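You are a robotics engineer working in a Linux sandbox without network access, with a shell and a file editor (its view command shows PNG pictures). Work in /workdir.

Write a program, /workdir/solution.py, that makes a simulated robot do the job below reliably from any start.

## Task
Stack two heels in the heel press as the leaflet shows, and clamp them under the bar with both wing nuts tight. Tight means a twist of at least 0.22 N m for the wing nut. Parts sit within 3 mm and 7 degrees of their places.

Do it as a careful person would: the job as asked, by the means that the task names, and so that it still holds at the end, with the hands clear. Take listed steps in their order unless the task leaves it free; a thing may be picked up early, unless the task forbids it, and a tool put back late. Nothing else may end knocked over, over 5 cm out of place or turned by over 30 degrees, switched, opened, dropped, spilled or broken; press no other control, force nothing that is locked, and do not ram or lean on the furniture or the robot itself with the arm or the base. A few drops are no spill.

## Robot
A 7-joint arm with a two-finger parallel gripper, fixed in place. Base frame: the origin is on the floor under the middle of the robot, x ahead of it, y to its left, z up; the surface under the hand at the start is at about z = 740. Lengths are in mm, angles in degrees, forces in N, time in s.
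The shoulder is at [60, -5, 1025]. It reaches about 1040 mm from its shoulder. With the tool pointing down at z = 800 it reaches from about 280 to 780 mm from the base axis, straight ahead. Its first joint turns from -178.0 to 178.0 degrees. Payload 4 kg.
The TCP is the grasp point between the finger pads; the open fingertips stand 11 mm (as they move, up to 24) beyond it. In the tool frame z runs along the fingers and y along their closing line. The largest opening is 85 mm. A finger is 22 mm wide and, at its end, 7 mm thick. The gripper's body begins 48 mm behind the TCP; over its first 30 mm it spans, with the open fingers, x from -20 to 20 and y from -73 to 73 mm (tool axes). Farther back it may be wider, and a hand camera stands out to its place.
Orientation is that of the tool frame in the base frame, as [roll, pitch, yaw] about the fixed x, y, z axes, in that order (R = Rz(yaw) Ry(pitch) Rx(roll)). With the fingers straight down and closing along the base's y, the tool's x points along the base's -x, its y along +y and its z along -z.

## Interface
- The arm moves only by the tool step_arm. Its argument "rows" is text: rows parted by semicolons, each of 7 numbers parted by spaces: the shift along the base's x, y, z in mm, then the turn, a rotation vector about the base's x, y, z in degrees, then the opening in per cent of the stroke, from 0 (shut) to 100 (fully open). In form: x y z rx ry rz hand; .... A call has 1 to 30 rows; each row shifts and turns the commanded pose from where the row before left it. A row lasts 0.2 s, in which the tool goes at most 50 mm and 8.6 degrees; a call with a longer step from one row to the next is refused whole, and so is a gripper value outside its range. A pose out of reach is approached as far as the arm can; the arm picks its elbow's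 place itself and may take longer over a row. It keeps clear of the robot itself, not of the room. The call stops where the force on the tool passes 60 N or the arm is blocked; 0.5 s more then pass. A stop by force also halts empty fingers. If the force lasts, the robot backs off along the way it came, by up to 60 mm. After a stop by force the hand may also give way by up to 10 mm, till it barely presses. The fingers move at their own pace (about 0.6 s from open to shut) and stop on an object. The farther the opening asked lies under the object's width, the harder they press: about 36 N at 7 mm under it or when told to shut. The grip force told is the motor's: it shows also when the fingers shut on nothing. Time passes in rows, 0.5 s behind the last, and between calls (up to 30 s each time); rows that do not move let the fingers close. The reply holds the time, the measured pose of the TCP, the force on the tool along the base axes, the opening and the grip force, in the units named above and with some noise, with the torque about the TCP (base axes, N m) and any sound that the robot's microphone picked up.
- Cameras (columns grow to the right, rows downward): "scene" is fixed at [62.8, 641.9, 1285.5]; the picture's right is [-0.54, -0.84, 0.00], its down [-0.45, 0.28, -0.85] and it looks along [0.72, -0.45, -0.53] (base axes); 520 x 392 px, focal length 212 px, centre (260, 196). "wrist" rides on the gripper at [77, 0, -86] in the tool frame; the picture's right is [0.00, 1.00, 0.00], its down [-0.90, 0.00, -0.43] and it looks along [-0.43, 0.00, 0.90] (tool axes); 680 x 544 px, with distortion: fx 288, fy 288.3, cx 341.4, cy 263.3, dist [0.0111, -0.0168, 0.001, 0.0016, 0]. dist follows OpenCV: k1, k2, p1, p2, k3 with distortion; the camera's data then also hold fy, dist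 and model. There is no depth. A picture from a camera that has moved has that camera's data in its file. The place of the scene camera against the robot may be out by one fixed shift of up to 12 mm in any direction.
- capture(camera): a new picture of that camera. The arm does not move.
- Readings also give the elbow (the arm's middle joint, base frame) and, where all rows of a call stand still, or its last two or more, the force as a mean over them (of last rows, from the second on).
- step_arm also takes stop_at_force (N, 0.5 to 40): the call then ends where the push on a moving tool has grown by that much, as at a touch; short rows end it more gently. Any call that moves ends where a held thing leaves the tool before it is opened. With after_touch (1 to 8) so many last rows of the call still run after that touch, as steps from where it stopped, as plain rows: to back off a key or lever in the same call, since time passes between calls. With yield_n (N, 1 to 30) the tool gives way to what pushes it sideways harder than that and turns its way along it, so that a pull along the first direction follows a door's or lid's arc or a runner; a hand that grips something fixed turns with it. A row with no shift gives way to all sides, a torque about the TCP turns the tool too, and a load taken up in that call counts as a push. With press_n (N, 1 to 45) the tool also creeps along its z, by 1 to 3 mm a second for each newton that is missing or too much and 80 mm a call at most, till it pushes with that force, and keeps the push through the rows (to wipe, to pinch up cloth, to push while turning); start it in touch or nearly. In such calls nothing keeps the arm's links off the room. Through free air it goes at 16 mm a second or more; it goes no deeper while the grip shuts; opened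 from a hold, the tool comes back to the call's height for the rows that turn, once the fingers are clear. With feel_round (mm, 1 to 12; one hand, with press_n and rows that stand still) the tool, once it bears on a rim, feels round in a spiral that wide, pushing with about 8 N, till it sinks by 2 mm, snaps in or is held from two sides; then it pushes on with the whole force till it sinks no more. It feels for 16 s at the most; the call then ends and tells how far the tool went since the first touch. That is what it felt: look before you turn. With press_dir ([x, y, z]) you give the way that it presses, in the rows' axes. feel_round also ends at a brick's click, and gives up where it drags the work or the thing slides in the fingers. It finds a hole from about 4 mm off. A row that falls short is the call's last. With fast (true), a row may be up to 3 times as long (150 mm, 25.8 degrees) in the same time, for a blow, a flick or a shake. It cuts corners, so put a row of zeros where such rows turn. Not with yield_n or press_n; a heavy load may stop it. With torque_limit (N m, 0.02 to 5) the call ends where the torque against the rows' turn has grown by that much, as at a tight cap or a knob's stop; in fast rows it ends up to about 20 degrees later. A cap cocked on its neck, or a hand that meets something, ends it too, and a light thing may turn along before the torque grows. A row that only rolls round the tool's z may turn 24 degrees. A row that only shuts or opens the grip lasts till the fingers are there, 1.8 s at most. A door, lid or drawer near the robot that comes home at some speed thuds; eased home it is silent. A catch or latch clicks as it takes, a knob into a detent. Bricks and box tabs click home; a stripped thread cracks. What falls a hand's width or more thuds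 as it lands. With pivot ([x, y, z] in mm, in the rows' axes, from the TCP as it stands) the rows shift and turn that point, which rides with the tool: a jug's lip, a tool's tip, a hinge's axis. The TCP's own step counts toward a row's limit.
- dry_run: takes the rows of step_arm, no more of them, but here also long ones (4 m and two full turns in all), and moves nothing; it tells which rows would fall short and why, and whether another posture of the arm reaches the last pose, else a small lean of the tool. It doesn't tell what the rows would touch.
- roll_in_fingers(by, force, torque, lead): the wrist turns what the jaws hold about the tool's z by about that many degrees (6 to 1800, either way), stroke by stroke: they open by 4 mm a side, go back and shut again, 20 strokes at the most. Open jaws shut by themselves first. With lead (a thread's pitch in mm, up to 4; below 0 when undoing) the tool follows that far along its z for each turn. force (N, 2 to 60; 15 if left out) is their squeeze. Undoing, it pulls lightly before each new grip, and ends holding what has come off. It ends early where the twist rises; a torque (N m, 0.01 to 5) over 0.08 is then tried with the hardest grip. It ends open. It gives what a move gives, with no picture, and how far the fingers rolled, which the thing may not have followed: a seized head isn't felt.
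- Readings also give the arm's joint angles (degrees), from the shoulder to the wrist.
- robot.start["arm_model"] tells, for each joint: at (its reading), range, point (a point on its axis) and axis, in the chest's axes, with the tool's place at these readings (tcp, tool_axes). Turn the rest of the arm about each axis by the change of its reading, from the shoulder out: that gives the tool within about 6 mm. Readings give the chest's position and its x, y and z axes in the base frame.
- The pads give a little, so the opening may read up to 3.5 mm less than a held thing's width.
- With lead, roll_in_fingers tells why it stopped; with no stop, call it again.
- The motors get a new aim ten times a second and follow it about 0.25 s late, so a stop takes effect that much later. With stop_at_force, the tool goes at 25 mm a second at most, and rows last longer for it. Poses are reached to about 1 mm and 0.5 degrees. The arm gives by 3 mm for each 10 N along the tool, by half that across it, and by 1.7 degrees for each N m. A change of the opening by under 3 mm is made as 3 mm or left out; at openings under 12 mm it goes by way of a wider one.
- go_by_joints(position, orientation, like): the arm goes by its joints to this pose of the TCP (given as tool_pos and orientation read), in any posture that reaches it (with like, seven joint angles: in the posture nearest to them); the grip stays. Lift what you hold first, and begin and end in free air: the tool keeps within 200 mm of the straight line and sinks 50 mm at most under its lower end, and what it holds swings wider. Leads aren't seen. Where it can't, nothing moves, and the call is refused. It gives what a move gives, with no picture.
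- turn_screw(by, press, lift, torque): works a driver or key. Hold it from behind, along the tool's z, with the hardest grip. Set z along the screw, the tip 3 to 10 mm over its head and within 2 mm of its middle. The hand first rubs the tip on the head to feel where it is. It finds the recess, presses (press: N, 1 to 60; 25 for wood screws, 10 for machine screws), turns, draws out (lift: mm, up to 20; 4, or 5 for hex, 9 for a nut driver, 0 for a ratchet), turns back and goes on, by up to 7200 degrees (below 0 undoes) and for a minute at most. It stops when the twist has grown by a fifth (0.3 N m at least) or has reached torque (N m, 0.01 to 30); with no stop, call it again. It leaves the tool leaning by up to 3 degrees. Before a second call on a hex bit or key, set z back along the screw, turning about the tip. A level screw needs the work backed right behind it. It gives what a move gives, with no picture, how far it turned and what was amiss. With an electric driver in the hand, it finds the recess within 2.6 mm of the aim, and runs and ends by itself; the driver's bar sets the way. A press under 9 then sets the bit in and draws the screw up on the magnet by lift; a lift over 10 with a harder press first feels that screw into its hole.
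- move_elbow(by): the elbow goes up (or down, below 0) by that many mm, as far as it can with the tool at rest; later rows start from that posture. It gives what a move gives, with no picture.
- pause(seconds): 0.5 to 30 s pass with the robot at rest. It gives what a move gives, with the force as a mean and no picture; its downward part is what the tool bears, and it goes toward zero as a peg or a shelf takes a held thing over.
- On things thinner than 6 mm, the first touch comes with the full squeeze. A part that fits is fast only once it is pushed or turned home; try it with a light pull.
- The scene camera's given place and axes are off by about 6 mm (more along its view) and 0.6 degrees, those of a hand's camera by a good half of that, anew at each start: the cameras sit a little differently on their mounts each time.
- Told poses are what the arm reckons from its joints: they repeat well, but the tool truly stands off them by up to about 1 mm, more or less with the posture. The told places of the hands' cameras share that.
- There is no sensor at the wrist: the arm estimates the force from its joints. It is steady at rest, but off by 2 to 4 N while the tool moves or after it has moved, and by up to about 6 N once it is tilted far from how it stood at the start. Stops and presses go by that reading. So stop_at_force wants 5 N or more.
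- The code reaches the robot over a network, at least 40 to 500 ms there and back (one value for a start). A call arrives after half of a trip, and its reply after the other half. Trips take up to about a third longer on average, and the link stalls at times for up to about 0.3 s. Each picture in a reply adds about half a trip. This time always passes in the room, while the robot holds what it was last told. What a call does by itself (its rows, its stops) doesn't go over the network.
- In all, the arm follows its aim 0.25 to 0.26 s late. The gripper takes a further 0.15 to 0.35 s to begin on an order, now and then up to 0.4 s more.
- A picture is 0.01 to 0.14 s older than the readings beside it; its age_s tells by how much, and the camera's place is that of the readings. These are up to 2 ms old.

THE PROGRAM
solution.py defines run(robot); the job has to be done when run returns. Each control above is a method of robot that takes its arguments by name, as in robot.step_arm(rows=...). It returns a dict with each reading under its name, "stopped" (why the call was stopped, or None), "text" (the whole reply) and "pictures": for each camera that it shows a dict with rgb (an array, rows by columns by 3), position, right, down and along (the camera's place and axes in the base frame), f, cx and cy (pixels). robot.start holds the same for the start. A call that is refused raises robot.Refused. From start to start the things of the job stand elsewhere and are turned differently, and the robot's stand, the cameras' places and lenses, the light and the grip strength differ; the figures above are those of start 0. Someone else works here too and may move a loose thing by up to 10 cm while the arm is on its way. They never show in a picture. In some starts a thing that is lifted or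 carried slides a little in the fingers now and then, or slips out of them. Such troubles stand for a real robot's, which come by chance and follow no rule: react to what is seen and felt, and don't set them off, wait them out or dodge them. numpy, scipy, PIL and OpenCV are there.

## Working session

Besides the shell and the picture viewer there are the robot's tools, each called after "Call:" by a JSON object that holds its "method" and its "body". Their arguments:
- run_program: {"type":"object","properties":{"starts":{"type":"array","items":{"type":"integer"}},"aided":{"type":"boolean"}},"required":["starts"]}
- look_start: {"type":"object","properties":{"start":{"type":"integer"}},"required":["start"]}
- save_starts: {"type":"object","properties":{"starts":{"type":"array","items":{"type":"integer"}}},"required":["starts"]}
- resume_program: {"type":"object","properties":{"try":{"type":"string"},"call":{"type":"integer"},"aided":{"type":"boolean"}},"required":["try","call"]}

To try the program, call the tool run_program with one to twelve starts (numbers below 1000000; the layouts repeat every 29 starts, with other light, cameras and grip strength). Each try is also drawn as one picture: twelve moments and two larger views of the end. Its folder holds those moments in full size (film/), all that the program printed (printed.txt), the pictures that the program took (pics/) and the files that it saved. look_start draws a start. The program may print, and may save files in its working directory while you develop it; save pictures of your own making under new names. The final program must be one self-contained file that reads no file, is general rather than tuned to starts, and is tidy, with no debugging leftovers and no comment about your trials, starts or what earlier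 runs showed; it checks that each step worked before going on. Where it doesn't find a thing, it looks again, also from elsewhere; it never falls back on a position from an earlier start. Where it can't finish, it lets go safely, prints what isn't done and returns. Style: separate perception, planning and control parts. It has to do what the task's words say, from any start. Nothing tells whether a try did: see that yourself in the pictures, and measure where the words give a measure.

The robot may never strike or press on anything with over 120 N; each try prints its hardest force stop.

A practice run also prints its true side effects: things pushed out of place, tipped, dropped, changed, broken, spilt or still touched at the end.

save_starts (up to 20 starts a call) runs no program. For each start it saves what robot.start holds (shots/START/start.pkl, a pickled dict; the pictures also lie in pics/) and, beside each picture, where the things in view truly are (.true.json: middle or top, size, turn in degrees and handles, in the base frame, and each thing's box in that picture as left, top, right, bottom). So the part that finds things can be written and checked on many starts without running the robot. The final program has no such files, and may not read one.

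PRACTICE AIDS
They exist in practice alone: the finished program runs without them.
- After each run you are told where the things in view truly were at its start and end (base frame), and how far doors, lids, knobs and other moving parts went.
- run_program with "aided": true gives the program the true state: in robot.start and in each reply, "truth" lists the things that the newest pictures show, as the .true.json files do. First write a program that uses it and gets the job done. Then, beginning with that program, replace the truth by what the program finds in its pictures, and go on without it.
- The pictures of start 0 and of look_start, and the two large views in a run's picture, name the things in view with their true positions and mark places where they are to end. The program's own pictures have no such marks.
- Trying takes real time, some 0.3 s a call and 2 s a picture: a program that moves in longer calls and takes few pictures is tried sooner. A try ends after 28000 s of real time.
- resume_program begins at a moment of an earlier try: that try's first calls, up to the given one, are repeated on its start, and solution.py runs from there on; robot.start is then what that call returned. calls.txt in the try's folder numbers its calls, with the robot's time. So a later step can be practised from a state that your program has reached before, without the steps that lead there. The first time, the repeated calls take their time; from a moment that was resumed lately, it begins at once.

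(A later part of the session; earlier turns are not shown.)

```bash
cd /workdir; dev/build.sh; awk 'length>120' solution.py | wc -l; python3 -m pyflakes solution.py 2>&1 | head; python3 - <<'E'
import ast,re
s=open('solution.py').read(); t=ast.parse(s)
names=[n.name for n in ast.walk(t) if isinstance(n,(ast.FunctionDef,ast.ClassDef))]
names+=[x.id for n in t.body if isinstance(n,ast.Assign) for tg in n.targets for x in ast.walk(tg) if isinstance(x,ast.Name)]
print([n for n in set(names) if len(re.findall(r'\b'+n+r'\b',s))<2])
E
grep -n "open(\|pickle\|truth\|start[0-9]\|debug" solution.py; wc -l solution.py; cp solution.py dev/final_candidate_2.py; python3 -c "
for l in (23,17,20,21,22,24,25,26,27,28,13,5): print(l, [n for n in range(2000,2029) if n%29==l][0])"; cat src/p1_perception.py
```

```text
0
python3.13: No module named pyflakes
[]
2249 solution.py
23 2024
17 2018
20 2021
21 2022
22 2023
24 2025
25 2026
26 2027
27 2028
28 2000
13 2014
5 2006


# ======================================================================================
# Perception
# ======================================================================================

def hidden_by_hand(eye, points, opening, margin):
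    """Which points the hand hides from an eye, all in the tool frame."""
    boxes = hand_boxes(round(opening))[:-1]
    rays = (points - eye)[:, None, :]
    rays = np.where(np.abs(rays) < 1e-9, 1e-9, rays)
    a, b = (boxes[:, 0] - margin - eye) / rays, (boxes[:, 1] + margin - eye) / rays
    enter, leave = np.minimum(a, b).max(2), np.maximum(a, b).min(2)
    return ((enter < leave) & (enter < 1) & (leave > 0)).any(1)


def told_camera(picture):
    pose = shift(*picture["position"])
    pose[:3, :3] = Rotation.from_matrix(np.array([picture["right"], picture["down"], picture["along"]]).T).as_matrix()
    return pose


class View:
    """A picture of the wrist camera, with the camera's pose and the hand's state."""

    def __init__(self, picture, tool, opening, mount):
        self.told, self.tool, self.opening = told_camera(picture), tool, opening
        self.focal = np.array([picture["f"], picture.get("fy", picture["f"])])
        self.centre = np.array([picture["cx"], picture["cy"]])
        self.distortion = picture.get("dist", np.zeros(5))
        self.rgb = np.asarray(picture["rgb"], np.float32)
        self.remount(mount)
        self.free = self._free_pixels()
        gains = self._balance()
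        self.white = 255 * gains.min()
        self.rgb = np.minimum(self.rgb * gains, self.white)
        red, green, blue = np.moveaxis(cv2.GaussianBlur(self.rgb, (0, 0), 0.7), -1, 0)
        light, warmth = (red + green + blue) / 3, 2 * (red - blue)
        self.channels = np.dstack([light, warmth, -light, warmth + light / 2])

    def remount(self, mount):
        """Set the camera's error on its mount: a pose in the camera's told frame."""
        self.camera = self.told @ mount
        self.eye = self.camera[:3, 3]

    def _free_pixels(self):
        rows, columns = self.rgb.shape[:2]
        u, v = np.meshgrid(np.arange(2, columns, 4), np.arange(2, rows, 4))
        rays = np.c_[(np.c_[u.ravel(), v.ravel()] - self.centre) / self.focal, np.ones(u.size)]
        camera = inverse(self.tool) @ self.camera
        hidden = hidden_by_hand(camera[:3, 3], apply(camera, 400 * rays), self.opening, 3.0)
        free = (~hidden).reshape(u.shape).astype(np.uint8)
        return cv2.resize(free, (columns, rows), interpolation=cv2.INTER_NEAREST)

    def _balance(self):
        """Gains that make the bench, the commonest greyish surface, a neutral grey of 1."""
        pixels = self.rgb[self.free > 0][::7] + 1
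        spread = np.log(pixels.max(1) / pixels.min(1))
        greyish = pixels[(spread < 0.3) & (pixels.mean(1) > 0.8 * np.median(pixels.mean(1)))]
        return (1 / np.median(greyish if len(greyish) > 200 else pixels, axis=0)).astype(np.float32)

    def project(self, points):
        local = (np.asarray(points, float) - self.eye) @ self.camera[:3, :3]
        depth = np.maximum(local[..., 2], 1e-3)
        x, y = np.clip(local[..., 0] / depth, -1.7, 1.7), np.clip(local[..., 1] / depth, -1.7, 1.7)
        k1, k2, p1, p2, k3 = self.distortion
        r2 = x * x + y * y
        gain = 1 + np.minimum(r2, 2.9) * (k1 + np.minimum(r2, 2.9) * (k2 + np.minimum(r2, 2.9) * k3))
        bent = [x * gain + 2 * p1 * x * y + p2 * (r2 + 2 * x * x), y * gain + p1 * (r2 + 2 * y * y) + 2 * p2 * x * y]
        return np.stack(bent, -1) * self.focal + self.centre

    def sees(self, points, margin=1.0):
        """Which points lie in the picture and are not behind the hand."""
        u, v = self.project(points).T
        inside = (u > 4) & (v > 4) & (u < self.rgb.shape[1] - 5) & (v < self.rgb.shape[0] - 5)
        back = inverse(self.tool)
        return inside & ~hidden_by_hand(apply(back, self.eye), apply(back, points), self.opening, margin)


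class Sheet:
    """A view redrawn to scale on a plane: columns run along the plane's x, rows along its y."""

    def __init__(self, view, plane, half_x, half_y, step):
        self.plane, self.step, self.eye, self.white = plane, step, view.eye, view.white
        x, y = np.meshgrid(np.arange(-half_x, half_x + step / 2, step), np.arange(-half_y, half_y + step / 2, step))
        self.corner = np.array([x[0, 0], y[0, 0]])
        self.points = apply(plane, np.stack([x, y, 0 * x], -1))
        pixels = view.project(self.points).astype(np.float32)
        self.rgb = cv2.remap(view.rgb, pixels, None, cv2.INTER_LINEAR, borderMode=cv2.BORDER_REPLICATE)
        self.seen = cv2.remap(view.free, pixels, None, cv2.INTER_NEAREST) > 0

    def pixels(self, points):
        """The columns and rows at which points in space appear on a level sheet that is square with the base."""
        rays = points - self.eye.astype(points.dtype)
        scale = float(self.plane[2, 3] - self.eye[2]) / self.step / rays[..., 2:]
        return rays[..., :2] * scale + ((self.eye[:2] - self.points[0, 0, :2]) / self.step).astype(points.dtype)

    def pose_at(self, column, row, yaw=0.0):
        return self.plane @ level(*(self.corner + self.step * np.array([column, row])), 0, yaw)


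def plate_candidates(view):
    """Poses of green patches that may be the press, those most like its plate first."""
    sheet = Sheet(view, shift(*view.eye[:2], BENCH_Z + PLATE_HEIGHT), 600, 600, 2.5)
    red, green, blue = np.moveaxis(cv2.GaussianBlur(sheet.rgb, (0, 0), 1.0) + 0.02, -1, 0)
    found = []
    for tint in (1.05, 1.1, 1.18):
        mask = ((green > tint * red) & (green > 0.98 * blue) & (green > 0.2) & sheet.seen).astype(np.uint8)
        mask = cv2.morphologyEx(mask, cv2.MORPH_CLOSE, np.ones((5, 5)))
        mask = cv2.morphologyEx(mask, cv2.MORPH_OPEN, np.ones((3, 3)))
        for contour in cv2.findContours(mask, cv2.RETR_EXTERNAL, cv2.CHAIN_APPROX_SIMPLE)[0]:
            if cv2.contourArea(contour) * sheet.step ** 2 > 3000:
                centre, sides, angle = cv2.minAreaRect(contour)
                unlike = np.abs(np.sort(sides) * sheet.step - 2 * PLATE[1]).sum()
                found.append((unlike, sheet.pose_at(*centre, angle + 90 * (sides[0] > sides[1]))))
    return [pose for _, pose in sorted(found, key=lambda item: item[0])]


@dataclass
class Fit:
    """A model's pose, and the share of its visible edges that the picture bears out."""
    pose: np.ndarray
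    support: float
    seen: float


def trace_edges(view, pose, edges, reach):
    """Search across the edges' pictures for the steps that they cause.

    Returns the visible edges, the steps' pixels, the directions of search and which steps were found.
    """
    edges = edges.only(view.sees(apply(pose, edges.points)))
    if len(edges.points) < 6:
        return edges.only(slice(0)), np.zeros((0, 2)), np.zeros((0, 2)), np.zeros(0, bool)
    pixels = view.project(apply(pose, edges.points))
    ahead = view.project(apply(pose, edges.points + 0.2 * edges.tangents)) - pixels
    ahead /= np.linalg.norm(ahead, axis=1, keepdims=True) + 1e-9
    across = np.c_[-ahead[:, 1], ahead[:, 0]]
    reach = max(1.6, reach * view.focal[0] / np.linalg.norm(apply(pose, edges.points.mean(0)) - view.eye))
    offsets = np.arange(-np.ceil(2 * reach) - 3, np.ceil(2 * reach) + 4) / 2
    lines = pixels[:, None] + offsets[:, None] * across[:, None]
    profiles = sum(cv2.remap(view.channels, (lines + side * ahead[:, None]).astype(np.float32), None, cv2.INTER_CUBIC)
                   for side in (-0.8, 0, 0.8)) / 3
    rows = np.arange(len(pixels))
    profiles = profiles[rows, :, edges.channels % 4]
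    fall = profiles[:, :-4] + profiles[:, 1:-3] - profiles[:, 3:-1] - profiles[:, 4:]
    fall = np.where(edges.channels[:, None] >= ANY_LIGHT, np.abs(fall), fall)
    before, at, after = fall[:, :-2], fall[:, 1:-1], fall[:, 2:]
    peaks = np.where((at >= before) & (at > after) & (at > 0.07), np.sqrt(np.abs(at)), 0)
    best = (peaks * np.exp(-0.5 * (offsets[3:-3] / reach) ** 2)).argmax(1)
    before, at, after = before[rows, best], at[rows, best], after[rows, best]
    fine = np.clip(0.25 * (after - before) / np.maximum(2 * at - before - after, 1e-6), -0.25, 0.25)
    return edges, pixels + (offsets[3:-3][best] + fine)[:, None] * across, across, peaks[rows, best] > 0


def misfit(view, pose, trace):
    """How many pixels each model edge lies from its step in the picture."""
    edges, pixels, across, found = trace
    return ((view.project(apply(pose, edges.points)) - pixels) * across).sum(1) * found


def softened(errors, weights, scale):
    """Residuals whose squares grow only slowly beyond the scale, so that false steps count little."""
    return np.sign(errors) * np.sqrt(weights * np.log1p((errors / scale) ** 2)) * scale / 0.5


def fit_model(views, model, pose, spread, reaches=(4, 2.5, 1.5, 1), pivot=None):
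    """Fit a model's edges to some pictures. The spread tells how far the pose may shift and turn, about a pivot."""
    pivot = shift(*pose[:3, 3]) if pivot is None else pivot
    spread, local = np.array(spread, float), inverse(pivot) @ pose
    change = np.zeros(6)
    for reach in reaches:
        models = [model(apply(inverse(pose), view.eye)) for view in views]
        traces = [trace_edges(view, pose, edges, reach) for view, edges in zip(views, models)]

        def residuals(change):
            trial = pivot @ nudge(change * spread) @ local
            return np.concatenate([softened(misfit(view, trial, trace), trace[0].weights, 0.3 + 0.3 * reach)
                                   for view, trace in zip(views, traces)] + [change])

        change = least_squares(residuals, change, max_nfev=12, xtol=1e-4).x
        pose = pivot @ nudge(change * spread) @ local
    weights = np.concatenate([trace[0].weights for trace in traces])
    borne = np.concatenate([trace[3] & (np.abs(misfit(view, pose, trace)) < 1) for view, trace in zip(views, traces)])
    seen = len(weights) / sum(len(edges.points) for edges in models)
    return Fit(pose, float(weights @ borne / (weights.sum() + 1e-9)), seen)


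def fit_press(view, guess):
    """The press's pose from a rough one, whichever way round it stands."""
    fits = [fit_model([view], press_edges, guess @ level(x, y, 0, yaw), (10, 10, 1, 0.3, 0.3, 3), (6, 4, 2.5, 1.5))
            for yaw in (0, 180) for x, y in ((0, 0), (-7, 0), (7, 0), (0, 7), (0, -7))]
    best = max(fits, key=lambda fit: fit.support * min(1, 2 * fit.seen))
    return Fit(level(*best.pose[:3, 3], yaw_of(best.pose)), best.support, best.seen)


def calibrate(views, press):
    """Solve for the camera's error on its mount and the press's pose, from views in different directions."""
    spread, change = np.array([4, 4, 4, 0.5, 0.5, 0.5, 20, 20, 1, 5]), np.zeros(10)

    def adopt(change):
        mount, (x, y, z, yaw) = nudge((change * spread)[:6]), (change * spread)[6:]
        for view in views:
            view.remount(mount)
        return mount, level(press[0, 3] + x, press[1, 3] + y, BENCH_Z + PLATE_HEIGHT + z, yaw_of(press) + yaw)

    def residuals(change):
        pose = adopt(change)[1]
        errors = [softened(misfit(view, pose, trace), trace[0].weights / 20, 1.0) for view, trace in traces]
        return np.concatenate(errors + [change])

    for least in (3, 4):
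        pose = adopt(change)[1]
        fits = [fit_press_near(view, pose) for view in views]
        traces = [(view, trace_edges(view, fit.pose, press_edges(apply(inverse(pose), view.eye)), 1))
                  for view, fit in zip(views, fits) if fit.support > 0.65 and fit.seen > 0.5]
        if len(traces) < least:
            raise Trouble("the press was not seen well enough to calibrate the camera")
        change = least_squares(residuals, change).x
    return adopt(change)


def fit_press_near(view, press):
    fits = [fit_model([view], press_edges, press @ shift(x, y), (6, 6, 4, 0.6, 0.6, 1), (5, 3, 2, 1.5, 1))
            for x, y in ((0, 0), (-4, -4), (4, 4), (-4, 4), (4, -4))]
    return max(fits, key=lambda fit: fit.support)


def find_leaflet(views, press):
    """The pose of the middle of the leaflet's foot, found by its drawing of the press from above; or None."""
    step, rim = 4.0, 10.0
    up, left = np.meshgrid(*(np.abs(np.arange(-half - rim, half + rim + 1, step)) for half in DRAWING))
    template = np.float32((up > DRAWING[0]) | (left > DRAWING[1]) | (up < DRAWN_BAR[0]) & (left < DRAWN_BAR[1]))
    best, pose = 0.55, None
    for yaw, depth in itertools.product(range(-36, 37, 4), range(50, 380, 6)):
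        foot = at_height(press, BENCH_Z) @ level(depth, 0, 0, yaw)
        plane = foot @ LEAFLET_FACE @ shift(*DRAWING_MIDDLE)
        sheets = [Sheet(view, plane, DRAWING[0] + rim, 400, step) for view in views]
        count = sum(sheet.seen for sheet in sheets)
        light = sum(np.clip(sheet.rgb.mean(2), 0.5, 1) * sheet.seen for sheet in sheets) + (count == 0)
        scores = cv2.matchTemplate(np.float32(light / np.maximum(count, 1)), template, cv2.TM_CCOEFF_NORMED)[:, 0]
        if scores.max() > best:
            best, pose = scores.max(), foot @ shift(y=(scores.argmax() - (len(scores) - 1) / 2) * step)
    if pose is None:
        return None
    return fit_model(views, leaflet_edges, pose, (5, 5, 0.01, 0.01, 0.01, 2), (6, 4, 2.5, 1.5)).pose


def colour_mask(sheet, colour, shaded=False):
    """The sheet's pixels that have a part's colour. Glare turns brass pale, or white next to what stays golden.

    For a fallen part, shaded adds the much darker hue of a lift's upright faces, and rubber over a dark ground.
    """
    def window(size):
        return np.ones((int(size / sheet.step) | 1,) * 2)

    red, green, blue = np.moveaxis(cv2.GaussianBlur(sheet.rgb, (0, 0), 0.7) + 0.01, -1, 0)
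    light = (red + green + blue) / 3
    ruddy, golden = (red - green) / (red + green), (green - blue) / (green + blue)
    around = cv2.blur(cv2.morphologyEx(light, cv2.MORPH_CLOSE, window(55)), (9, 9))
    brass = (golden > 0.21) & (ruddy > -0.03)
    glare = (np.minimum(red, green) > 0.92 * sheet.white) & (cv2.dilate(np.uint8(brass), window(40)) > 0)
    glare &= (golden > 0.05) | (cv2.morphologyEx(red, cv2.MORPH_TOPHAT, window(20)) > 0.05)
    brown = (ruddy > 0.12) & (golden < 0.2) & (golden > 0.02) & (light < 0.95)
    tan = (ruddy > -0.02) & (ruddy < 0.15) & (golden > 0.08) & (golden < 0.25) & (light > 0.6 * around)
    upright = shaded & (golden > 0.14) & (golden < 0.28)
    dark = light < 0.62 * np.maximum(around, 0.9 * shaded)
    return sheet.seen & {
        "brown": brown | upright & (ruddy > 0.17),
        "tan": tan | upright & (ruddy > 0.08) & (ruddy < 0.16) & (light > 0.2),
        "brass": brass | (np.abs(ruddy) < 0.04) & (glare | (golden > 0.06) & (light > 1.15)),
        "black": dark & (np.abs(ruddy) < 0.07) & (np.abs(golden) < 0.1) & (light > 0.1),
< truncated lines 289-345 >
...rtools.permutations(sheet.points[spots & (around > 0.6)], 2):
        if abs(np.linalg.norm(a - b) - apart) < 2.5 + apart / 60:
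            yield level(*(a + b)[:2] / 2, a[2] - kind.thickness, np.degrees(np.arctan2(*(a - b)[1::-1])) + 90)


def fit_resting(view, part):
    """The pose of a part that rests about where it is thought to; a lying nut may have rolled."""
    kind, pivot = part.kind, level(*part.middle, yaw_of(part.pose))
    spread = (5, 5, 0.6, 8, 3, 10) if part.lying else (5, 5, 0.3, 0.1, 0.1, 10)
    best = None
    for yaw in (0,) if kind is BAR else (0, 18, -18):
        fit = fit_model([view], kind.edges, pivot @ turn(z=yaw) @ inverse(pivot) @ part.pose, spread, pivot=pivot)
        if best is None or fit.support > best.support:
            best = fit
        if not 0.35 < best.support < 0.85:
            break
    return best


def fit_stacked(views, part):
    """The pose of a flat part in the press, where things of any colour may lie beneath it.

    It takes several views to tell its height.
    """
    def outline(eye):
        edges = part.kind.edges(eye).only(slice(len(part.kind.rim)))
        edges.channels[edges.channels == WARM] = ANY_WARMTH
        return edges

    spread = (2, 2, 3, 1, 1, 3) if len(views) > 1 else (2, 2, 0.3, 0.1, 0.1, 3)
    return fit_model(views, outline, part.pose, spread, (3, 2, 1.5, 1))


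def is_in_place(views, part):
    fit = fit_stacked(views, part)
    return fit.support > 0.48 and fit.seen > 0.4 and distance(fit.pose, part.pose) < 2.5


def convinces(fit, kind):
    """Whether a fit shows a resting part; a lift's holes fit any size, either way round, so it needs more proof."""
    return fit.support * fit.seen > 0.77 if kind in LIFTS else fit.support > (0.58 if kind is NUT else 0.67)


def rate_guess(view, part, match):
    """Fit a part from a guess whose patch of colour matches to some degree; returns its merit and its pose.

    From above, a nut on its wings looks like one on its side, which is the commoner rest.
    """
    fit = fit_resting(view, part)
    sound = convinces(fit, part.kind) and fit.seen > 0.75 and match + fit.support > 1.3
    return sound * (match + fit.support - 0.17 * (slant_of(fit.pose) > 110)), Part(part.kind, fit.pose)


def find_again(view, part, floor):
    """The present pose of a part that should be about where it was, or None; a nut may rest in another way."""
    if part.kind is not NUT:
        fit = fit_resting(view, part)
        return fit.pose if convinces(fit, part.kind) else None
    guesses = [(match, Part(NUT, pose)) for match, pose in match_patches(view, NUT, part.middle, floor)]
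    rated = [rate_guess(view, guess, match) for match, guess in guesses
             if np.linalg.norm(guess.middle - part.middle) < 20]
    merit, found = max(rated, key=lambda item: item[0], default=(0, None))
    return found.pose if merit else None


def find_parts(view, kinds, allowed, floor):
    """The loose parts of some kinds that a view shows, the best first; allowed tells where to look for them."""
    span = 1.3 * (view.eye[2] - floor)
    sheet = Sheet(view, shift(*view.eye[:2], floor + 9), span, span, span / 330)
    candidates = []
    for colour in sorted({kind.colour for kind in kinds} - {"metal"}):
        for area, near in blobs(sheet, colour_mask(sheet, colour)):
            if (60 < area < 1500 if colour == "brass" else 900 < area < 9000) and allowed(near):
                candidates += [(score, Part(kind, guess)) for kind in kinds if kind.colour == colour
                               for score, guess in match_patches(view, kind, near, floor)]
    for kind in [kind for kind in kinds if kind.colour in ("metal", "tan")]:
        sheet = Sheet(view, at_height(sheet.plane, floor + kind.thickness), span, span, sheet.step)
        candidates += [(0.8, Part(kind, guess)) for guess in hole_guesses(sheet, kind)
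                       if all(allowed(apply(guess, (0, y, kind.thickness))) for y in kind.holes)]
    rated = [rate_guess(view, part, match) for match, part in candidates if allowed(part.middle)]
    found = []
    for merit, part in sorted(rated, key=lambda item: -item[0]):
        if merit and all(np.linalg.norm(part.middle - other.middle) > 18 for other in found):
            found.append(part)
    return found


def fit_held(view, kind, expected, pinch):
    """The pose of a part in the fingers, where rubber is squashed.

    One view tells too little of its depth, so a slide toward the fingertips shows as a shift toward the camera.
    """
    pivot = shift(*(apply(expected, pinch.point) - view.tool[:3, 3])) @ view.tool
    squeeze = min(1, view.opening / pinch.width) if kind is TIP else 1
    squash = pinch.jaws @ np.diag([1, squeeze, 1, 1]) @ inverse(pinch.jaws)
    spread = (3, 1, 0.05, 0.2, 1.5 if kind is BAR else 0.3, 2)
    fit = fit_model([view], kind.edges, expected @ squash, spread, pivot=pivot)
    return replace(fit, pose=fit.pose @ inverse(squash))


def unexplained(sheet, colour, known):
    """The sheet's pixels of a colour; they count little where a known part of that colour is to be seen."""
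    covered = np.zeros(sheet.seen.shape, np.uint8)
    for part in sorted(known, key=lambda part: part.middle[2]):
        outline = cv2.convexHull(sheet.pixels(apply(part.pose, part.kind.hull)).round().astype(np.int32))
        cv2.fillConvexPoly(covered, outline, int(part.kind.colour == colour))
    return np.float32(colour_mask(sheet, colour, shaded=True) * (1 - 0.6 * cv2.dilate(covered, np.ones((5, 5)))))


class Clues:
    """What one view tells of a fallen part: where its colour is, and where steps run in each of eight directions."""

    def __init__(self, view, kind, plane, half, known):
        self.kind, self.sheet = kind, Sheet(view, plane, half, half, 1.25)
        self.colour = cv2.GaussianBlur(unexplained(self.sheet, kind.colour, known), (0, 0), 1.0)
        self.sheet.seen[[0, -1]] = self.sheet.seen[:, [0, -1]] = False
        rgb = cv2.GaussianBlur(np.sqrt(self.sheet.rgb), (0, 0), 0.8)
        gx, gy = (cv2.Sobel(rgb, -1, *order, scale=1 / 8) for order in ((1, 0), (0, 1)))
        slopes = [np.linalg.norm(gx * float(np.sin(angle)) - gy * float(np.cos(angle)), axis=2)
                  for angle in (np.arange(8) + 0.5) * np.pi / 8]
        steps = [np.clip((slopes[index] - 1.5 * slopes[index - 4]) / 0.04, 0, 1) for index in range(8)]
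        self.steps = {blur: np.array([cv2.GaussianBlur(cv2.dilate(step, np.ones((blur, blur))), (0, 0), blur / 3)
                                      for step in steps]) for blur in (7, 3)}

    def _cells(self, points):
        pixels = (self.sheet.pixels(points) + 0.5).astype(np.int32).clip(0, len(self.colour) - 1)
        return pixels[..., 1], pixels[..., 0]

    def tally(self, body, corners, tangents, blur):
        """For many poses, the shares of body points seen and coloured, and of corner points seen and on steps.

        A nut has no sharp edges, so its colour counts twice.
        """
        cells = self._cells(body)
        shares = [self.sheet.seen[cells].mean(1), self.colour[cells].mean(1)]
        if self.kind is NUT:
            return np.array(shares + shares)
        ahead = self.sheet.pixels(corners + tangents) - self.sheet.pixels(corners)
        direction = np.floor(np.arctan2(ahead[..., 1], ahead[..., 0]) * (8 / np.pi)).astype(np.int32) % 8
        cells = self._cells(corners)
        seen = self.sheet.seen[cells]
        return np.array(shares + [seen.mean(1), (self.steps[blur][(direction, *cells)] * seen).mean(1)])


def fallen_guesses(views, kind, near, known, floor):
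    """Scores and poses near a point, in any attitude, that match all views; the best first.

    Many poses are drawn at random; the most promising ones then climb by ever smaller random changes.
    """
    reach, half, count = (110, 260, 60000) if kind is BAR else (35, 105, 15000)
    clues = [Clues(view, kind, shift(near[0], near[1], floor + 20), half, known) for view in views]
    rims, ways = (kind.body, kind.body) if kind is NUT else (kind.corners.points, kind.corners.tangents)
    local = [np.float32(points) for points in (kind.body - kind.middle, rims - kind.middle, ways)]
    taken = [part.middle for part in known] + [(0, 0, 0)]

    def rate(middles, turns, blur):
        body, corners, tangents = (points @ np.float32(turns.as_matrix()).transpose(0, 2, 1) for points in local)
        body, corners = (points + np.float32(middles)[:, None] for points in (body, corners))
        seen, coloured, traced, on_steps = sum(clue.tally(body, corners, tangents, blur) for clue in clues)
        likeness = coloured / np.maximum(seen, 1.5) * (0.3 + on_steps / np.maximum(traced, 1.5)) / 1.3
        return likeness - (floor - body[..., 2].min(1)).clip(0) / 30 - (1 - mismatch(middles, taken) / 8).clip(0)

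    rng = np.random.default_rng(0)
    heights = floor + 4 + rng.exponential(18, count).clip(0, 75)
    middles = np.c_[near[:2] + rng.uniform(-reach, reach, (count, 2)), heights]
    leans = rng.normal(size=(count, 2)) * rng.choice([5, 20, 60], (count, 1))
    if kind is BAR:
        leans[:, 1] = rng.normal(0, 6, count)
    turns = Rotation.from_euler("yxz", np.c_[leans, rng.uniform(0, 360, count)], degrees=True)
    best, brood = np.argsort(-rate(middles, turns, 7))[:60], 30
    for size in np.geomspace(1, 0.08, 14):
        parents = np.repeat(best, brood)
        change = size * rng.normal(size=(len(parents), 6)) * (rng.random((len(parents), 6)) < 0.6)
        change *= (4, 20, 5, 4, 30, 4) if kind is BAR else (5, 5, 5, 20, 20, 25)
        change[::brood] = 0
        middles = middles[parents] + turns[parents].apply(change[:, :3])
        turns = turns[parents] * Rotation.from_rotvec(change[:, 3:], degrees=True)
        scores = rate(middles, turns, 7 if size > 0.4 else 3)
        best = scores.reshape(-1, brood).argmax(1) + brood * np.arange(len(best))
    return [(scores[index], nudge(np.r_[middles[index], turns[index].as_rotvec(degrees=True)]) @ shift(*-kind.middle))
            for index in best[np.argsort(-scores[best])]]


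def fit_fallen(views, kind, near, known, floor, support):
    """The merit and the pose of a part of a kind that lies near a point in any attitude; the merit may be 0.

    Colour tells little of a nut's attitude, and glare can take most of it. So its plain rests on the bench and on the
    press's plate are tried first, and judged by their edges.
    """
    guesses, tried, found = fallen_guesses(views, kind, near, known, floor), [], [(0.0, None)]
    least = {BAR: 1.47, NUT: 1.05}.get(kind, 1.27)
    if kind is NUT:
        rests = [(match, pose) for view in views for z in (0, PLATE_HEIGHT)
                 for match, pose in match_patches(view, NUT, near, floor + z)
                 if np.linalg.norm(pose[:2, 3] - near[:2]) < 40]
        rests.sort(key=lambda rest: -rest[0])
        guesses = [(max(guesses[0][0], 0.5), pose) for _, pose in rests[:8]] + guesses
    for score, guess in guesses:
        points = apply(guess, kind.hull)
        fresh = all(mismatch(points, other).mean() > 1.5 for other in tried)
        if fresh and score > 0.4 and len(tried) < (16 if kind is NUT else 4):
            tried.append(points)
            pivot = guess @ shift(*kind.middle)
            fit = fit_model(views, kind.edges_askew, guess, (4, 4, 4, 10, 10, 10), (3, 2, 1.5, 1), pivot)
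            if fit.support > support and fit.seen > 0.3 and fit.support + score > least:
                found.append((fit.support + score, fit.pose))
    return max(found, key=lambda item: item[0])


def is_flipped(view, part):
    """Whether a heel tip has its ribs away from its z axis: the other face shows two dark holes."""
    above = apply(inverse(part.pose), view.eye)[2] > TIP.thickness / 2
    line = Sheet(view, part.pose @ shift(z=TIP.thickness * above), 1, 17, 1.0).rgb.mean((1, 2))
    holed = max(line[16 + int(y):19 + int(y)].mean() for y in PIN_HOLES) < 0.86 * np.median(line)
    return bool(above == holed)


def grain_of(view, part):
    """The fine pattern on a lift's upper face, drawn in the lift's frame; it is 0 where that face does not show."""
    sheet = Sheet(view, part.pose @ shift(8, 0, part.kind.thickness), 34, 34, 0.5)
    x, y, _ = np.moveaxis(apply(inverse(part.pose), sheet.points), -1, 0)
    outline = np.int32((part.kind.outline - (x[0, 0], y[0, 0])) / sheet.step)
    face = cv2.erode(cv2.fillPoly(np.zeros(x.shape, np.float32), [outline], 1), np.ones((11, 11)))
    face *= sheet.seen & (np.hypot(x, abs(y) - PIN_HOLES[0]) > 5)
    light = face * np.log(sheet.rgb.mean(2) + 0.02)
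    fine, broad = (cv2.GaussianBlur(light, (0, 0), blur) / (cv2.GaussianBlur(face, (0, 0), blur) + 1e-6)
                   for blur in (1.4, 6))
    return face * np.tanh((fine - broad) / 0.015)


def grains_differ(a, b):
    """Whether two patterns are unlike where both are known."""
    return bool((a * b).sum() < 0.25 * np.sqrt((a * a * (b != 0)).sum() * (b * b * (a != 0)).sum()))


def settled_nut(pose, floor):
    """A nut in a measured pose; if it stands or lies on the bench in a plain way, it is set right down on it."""
    gap, slant = apply(pose, NUT.hull)[:, 2].min() - floor, slant_of(pose)
    if abs(gap) < 3 and slant < 12:
        return Part(NUT, resting(NUT, NUT.UPRIGHT, apply(pose, NUT.middle), yaw_of(pose), floor))
    if abs(gap) < 3 and 78 < slant < 135 and abs(pose[2, 1]) < 0.42:
        return Part(NUT, raised(pose, -gap))
    return Part(NUT, pose, askew=True)


def find_fallen(views, kinds, near, known, floor, expected=False):
    """The part of one of some kinds that close views show near a point, or None; an expected one needs less proof."""
    fits = [(*fit_fallen(views, kind, near, known, floor, 0.43 if expected else 0.54), kind) for kind in kinds]
    _, pose, kind = max(fits, key=lambda item: item[0])
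    if pose is None:
        return None
    if kind is NUT:
        return settled_nut(pose, floor)
    part = Part(kind, pose if pose[2, 2] > 0 else pose @ kind.flip, askew=True)
    points = apply(part.pose, kind.hull)
    view = max(views, key=lambda each: each.sees(points).mean() + abs(apply(inverse(part.pose), each.eye)[2]) / 1000)
    rest = find_again(view, Part(kind, resting(kind, np.eye(4), part.middle, yaw_of(part.pose), floor)), floor)
    if rest is not None and mismatch(points, apply(rest, kind.hull)).max() < 3.5:
        part = Part(kind, rest)
    part.flipped = kind is TIP and is_flipped(view, part)
    return part


def stains(view, colour, known, floor):
    """Points at which a view shows a patch of a colour that no known part accounts for, the largest first."""
    span = 1.3 * (view.eye[2] - floor)
    sheet = Sheet(view, shift(*view.eye[:2], floor + 20), span, span, span / 330)
    least, most = {"brass": (40, 1500), "metal": (0, 0)}.get(colour, (200, 9000))
    return [point for area, point in blobs(sheet, unexplained(sheet, colour, known) > 0.7) if least < area < most]
```

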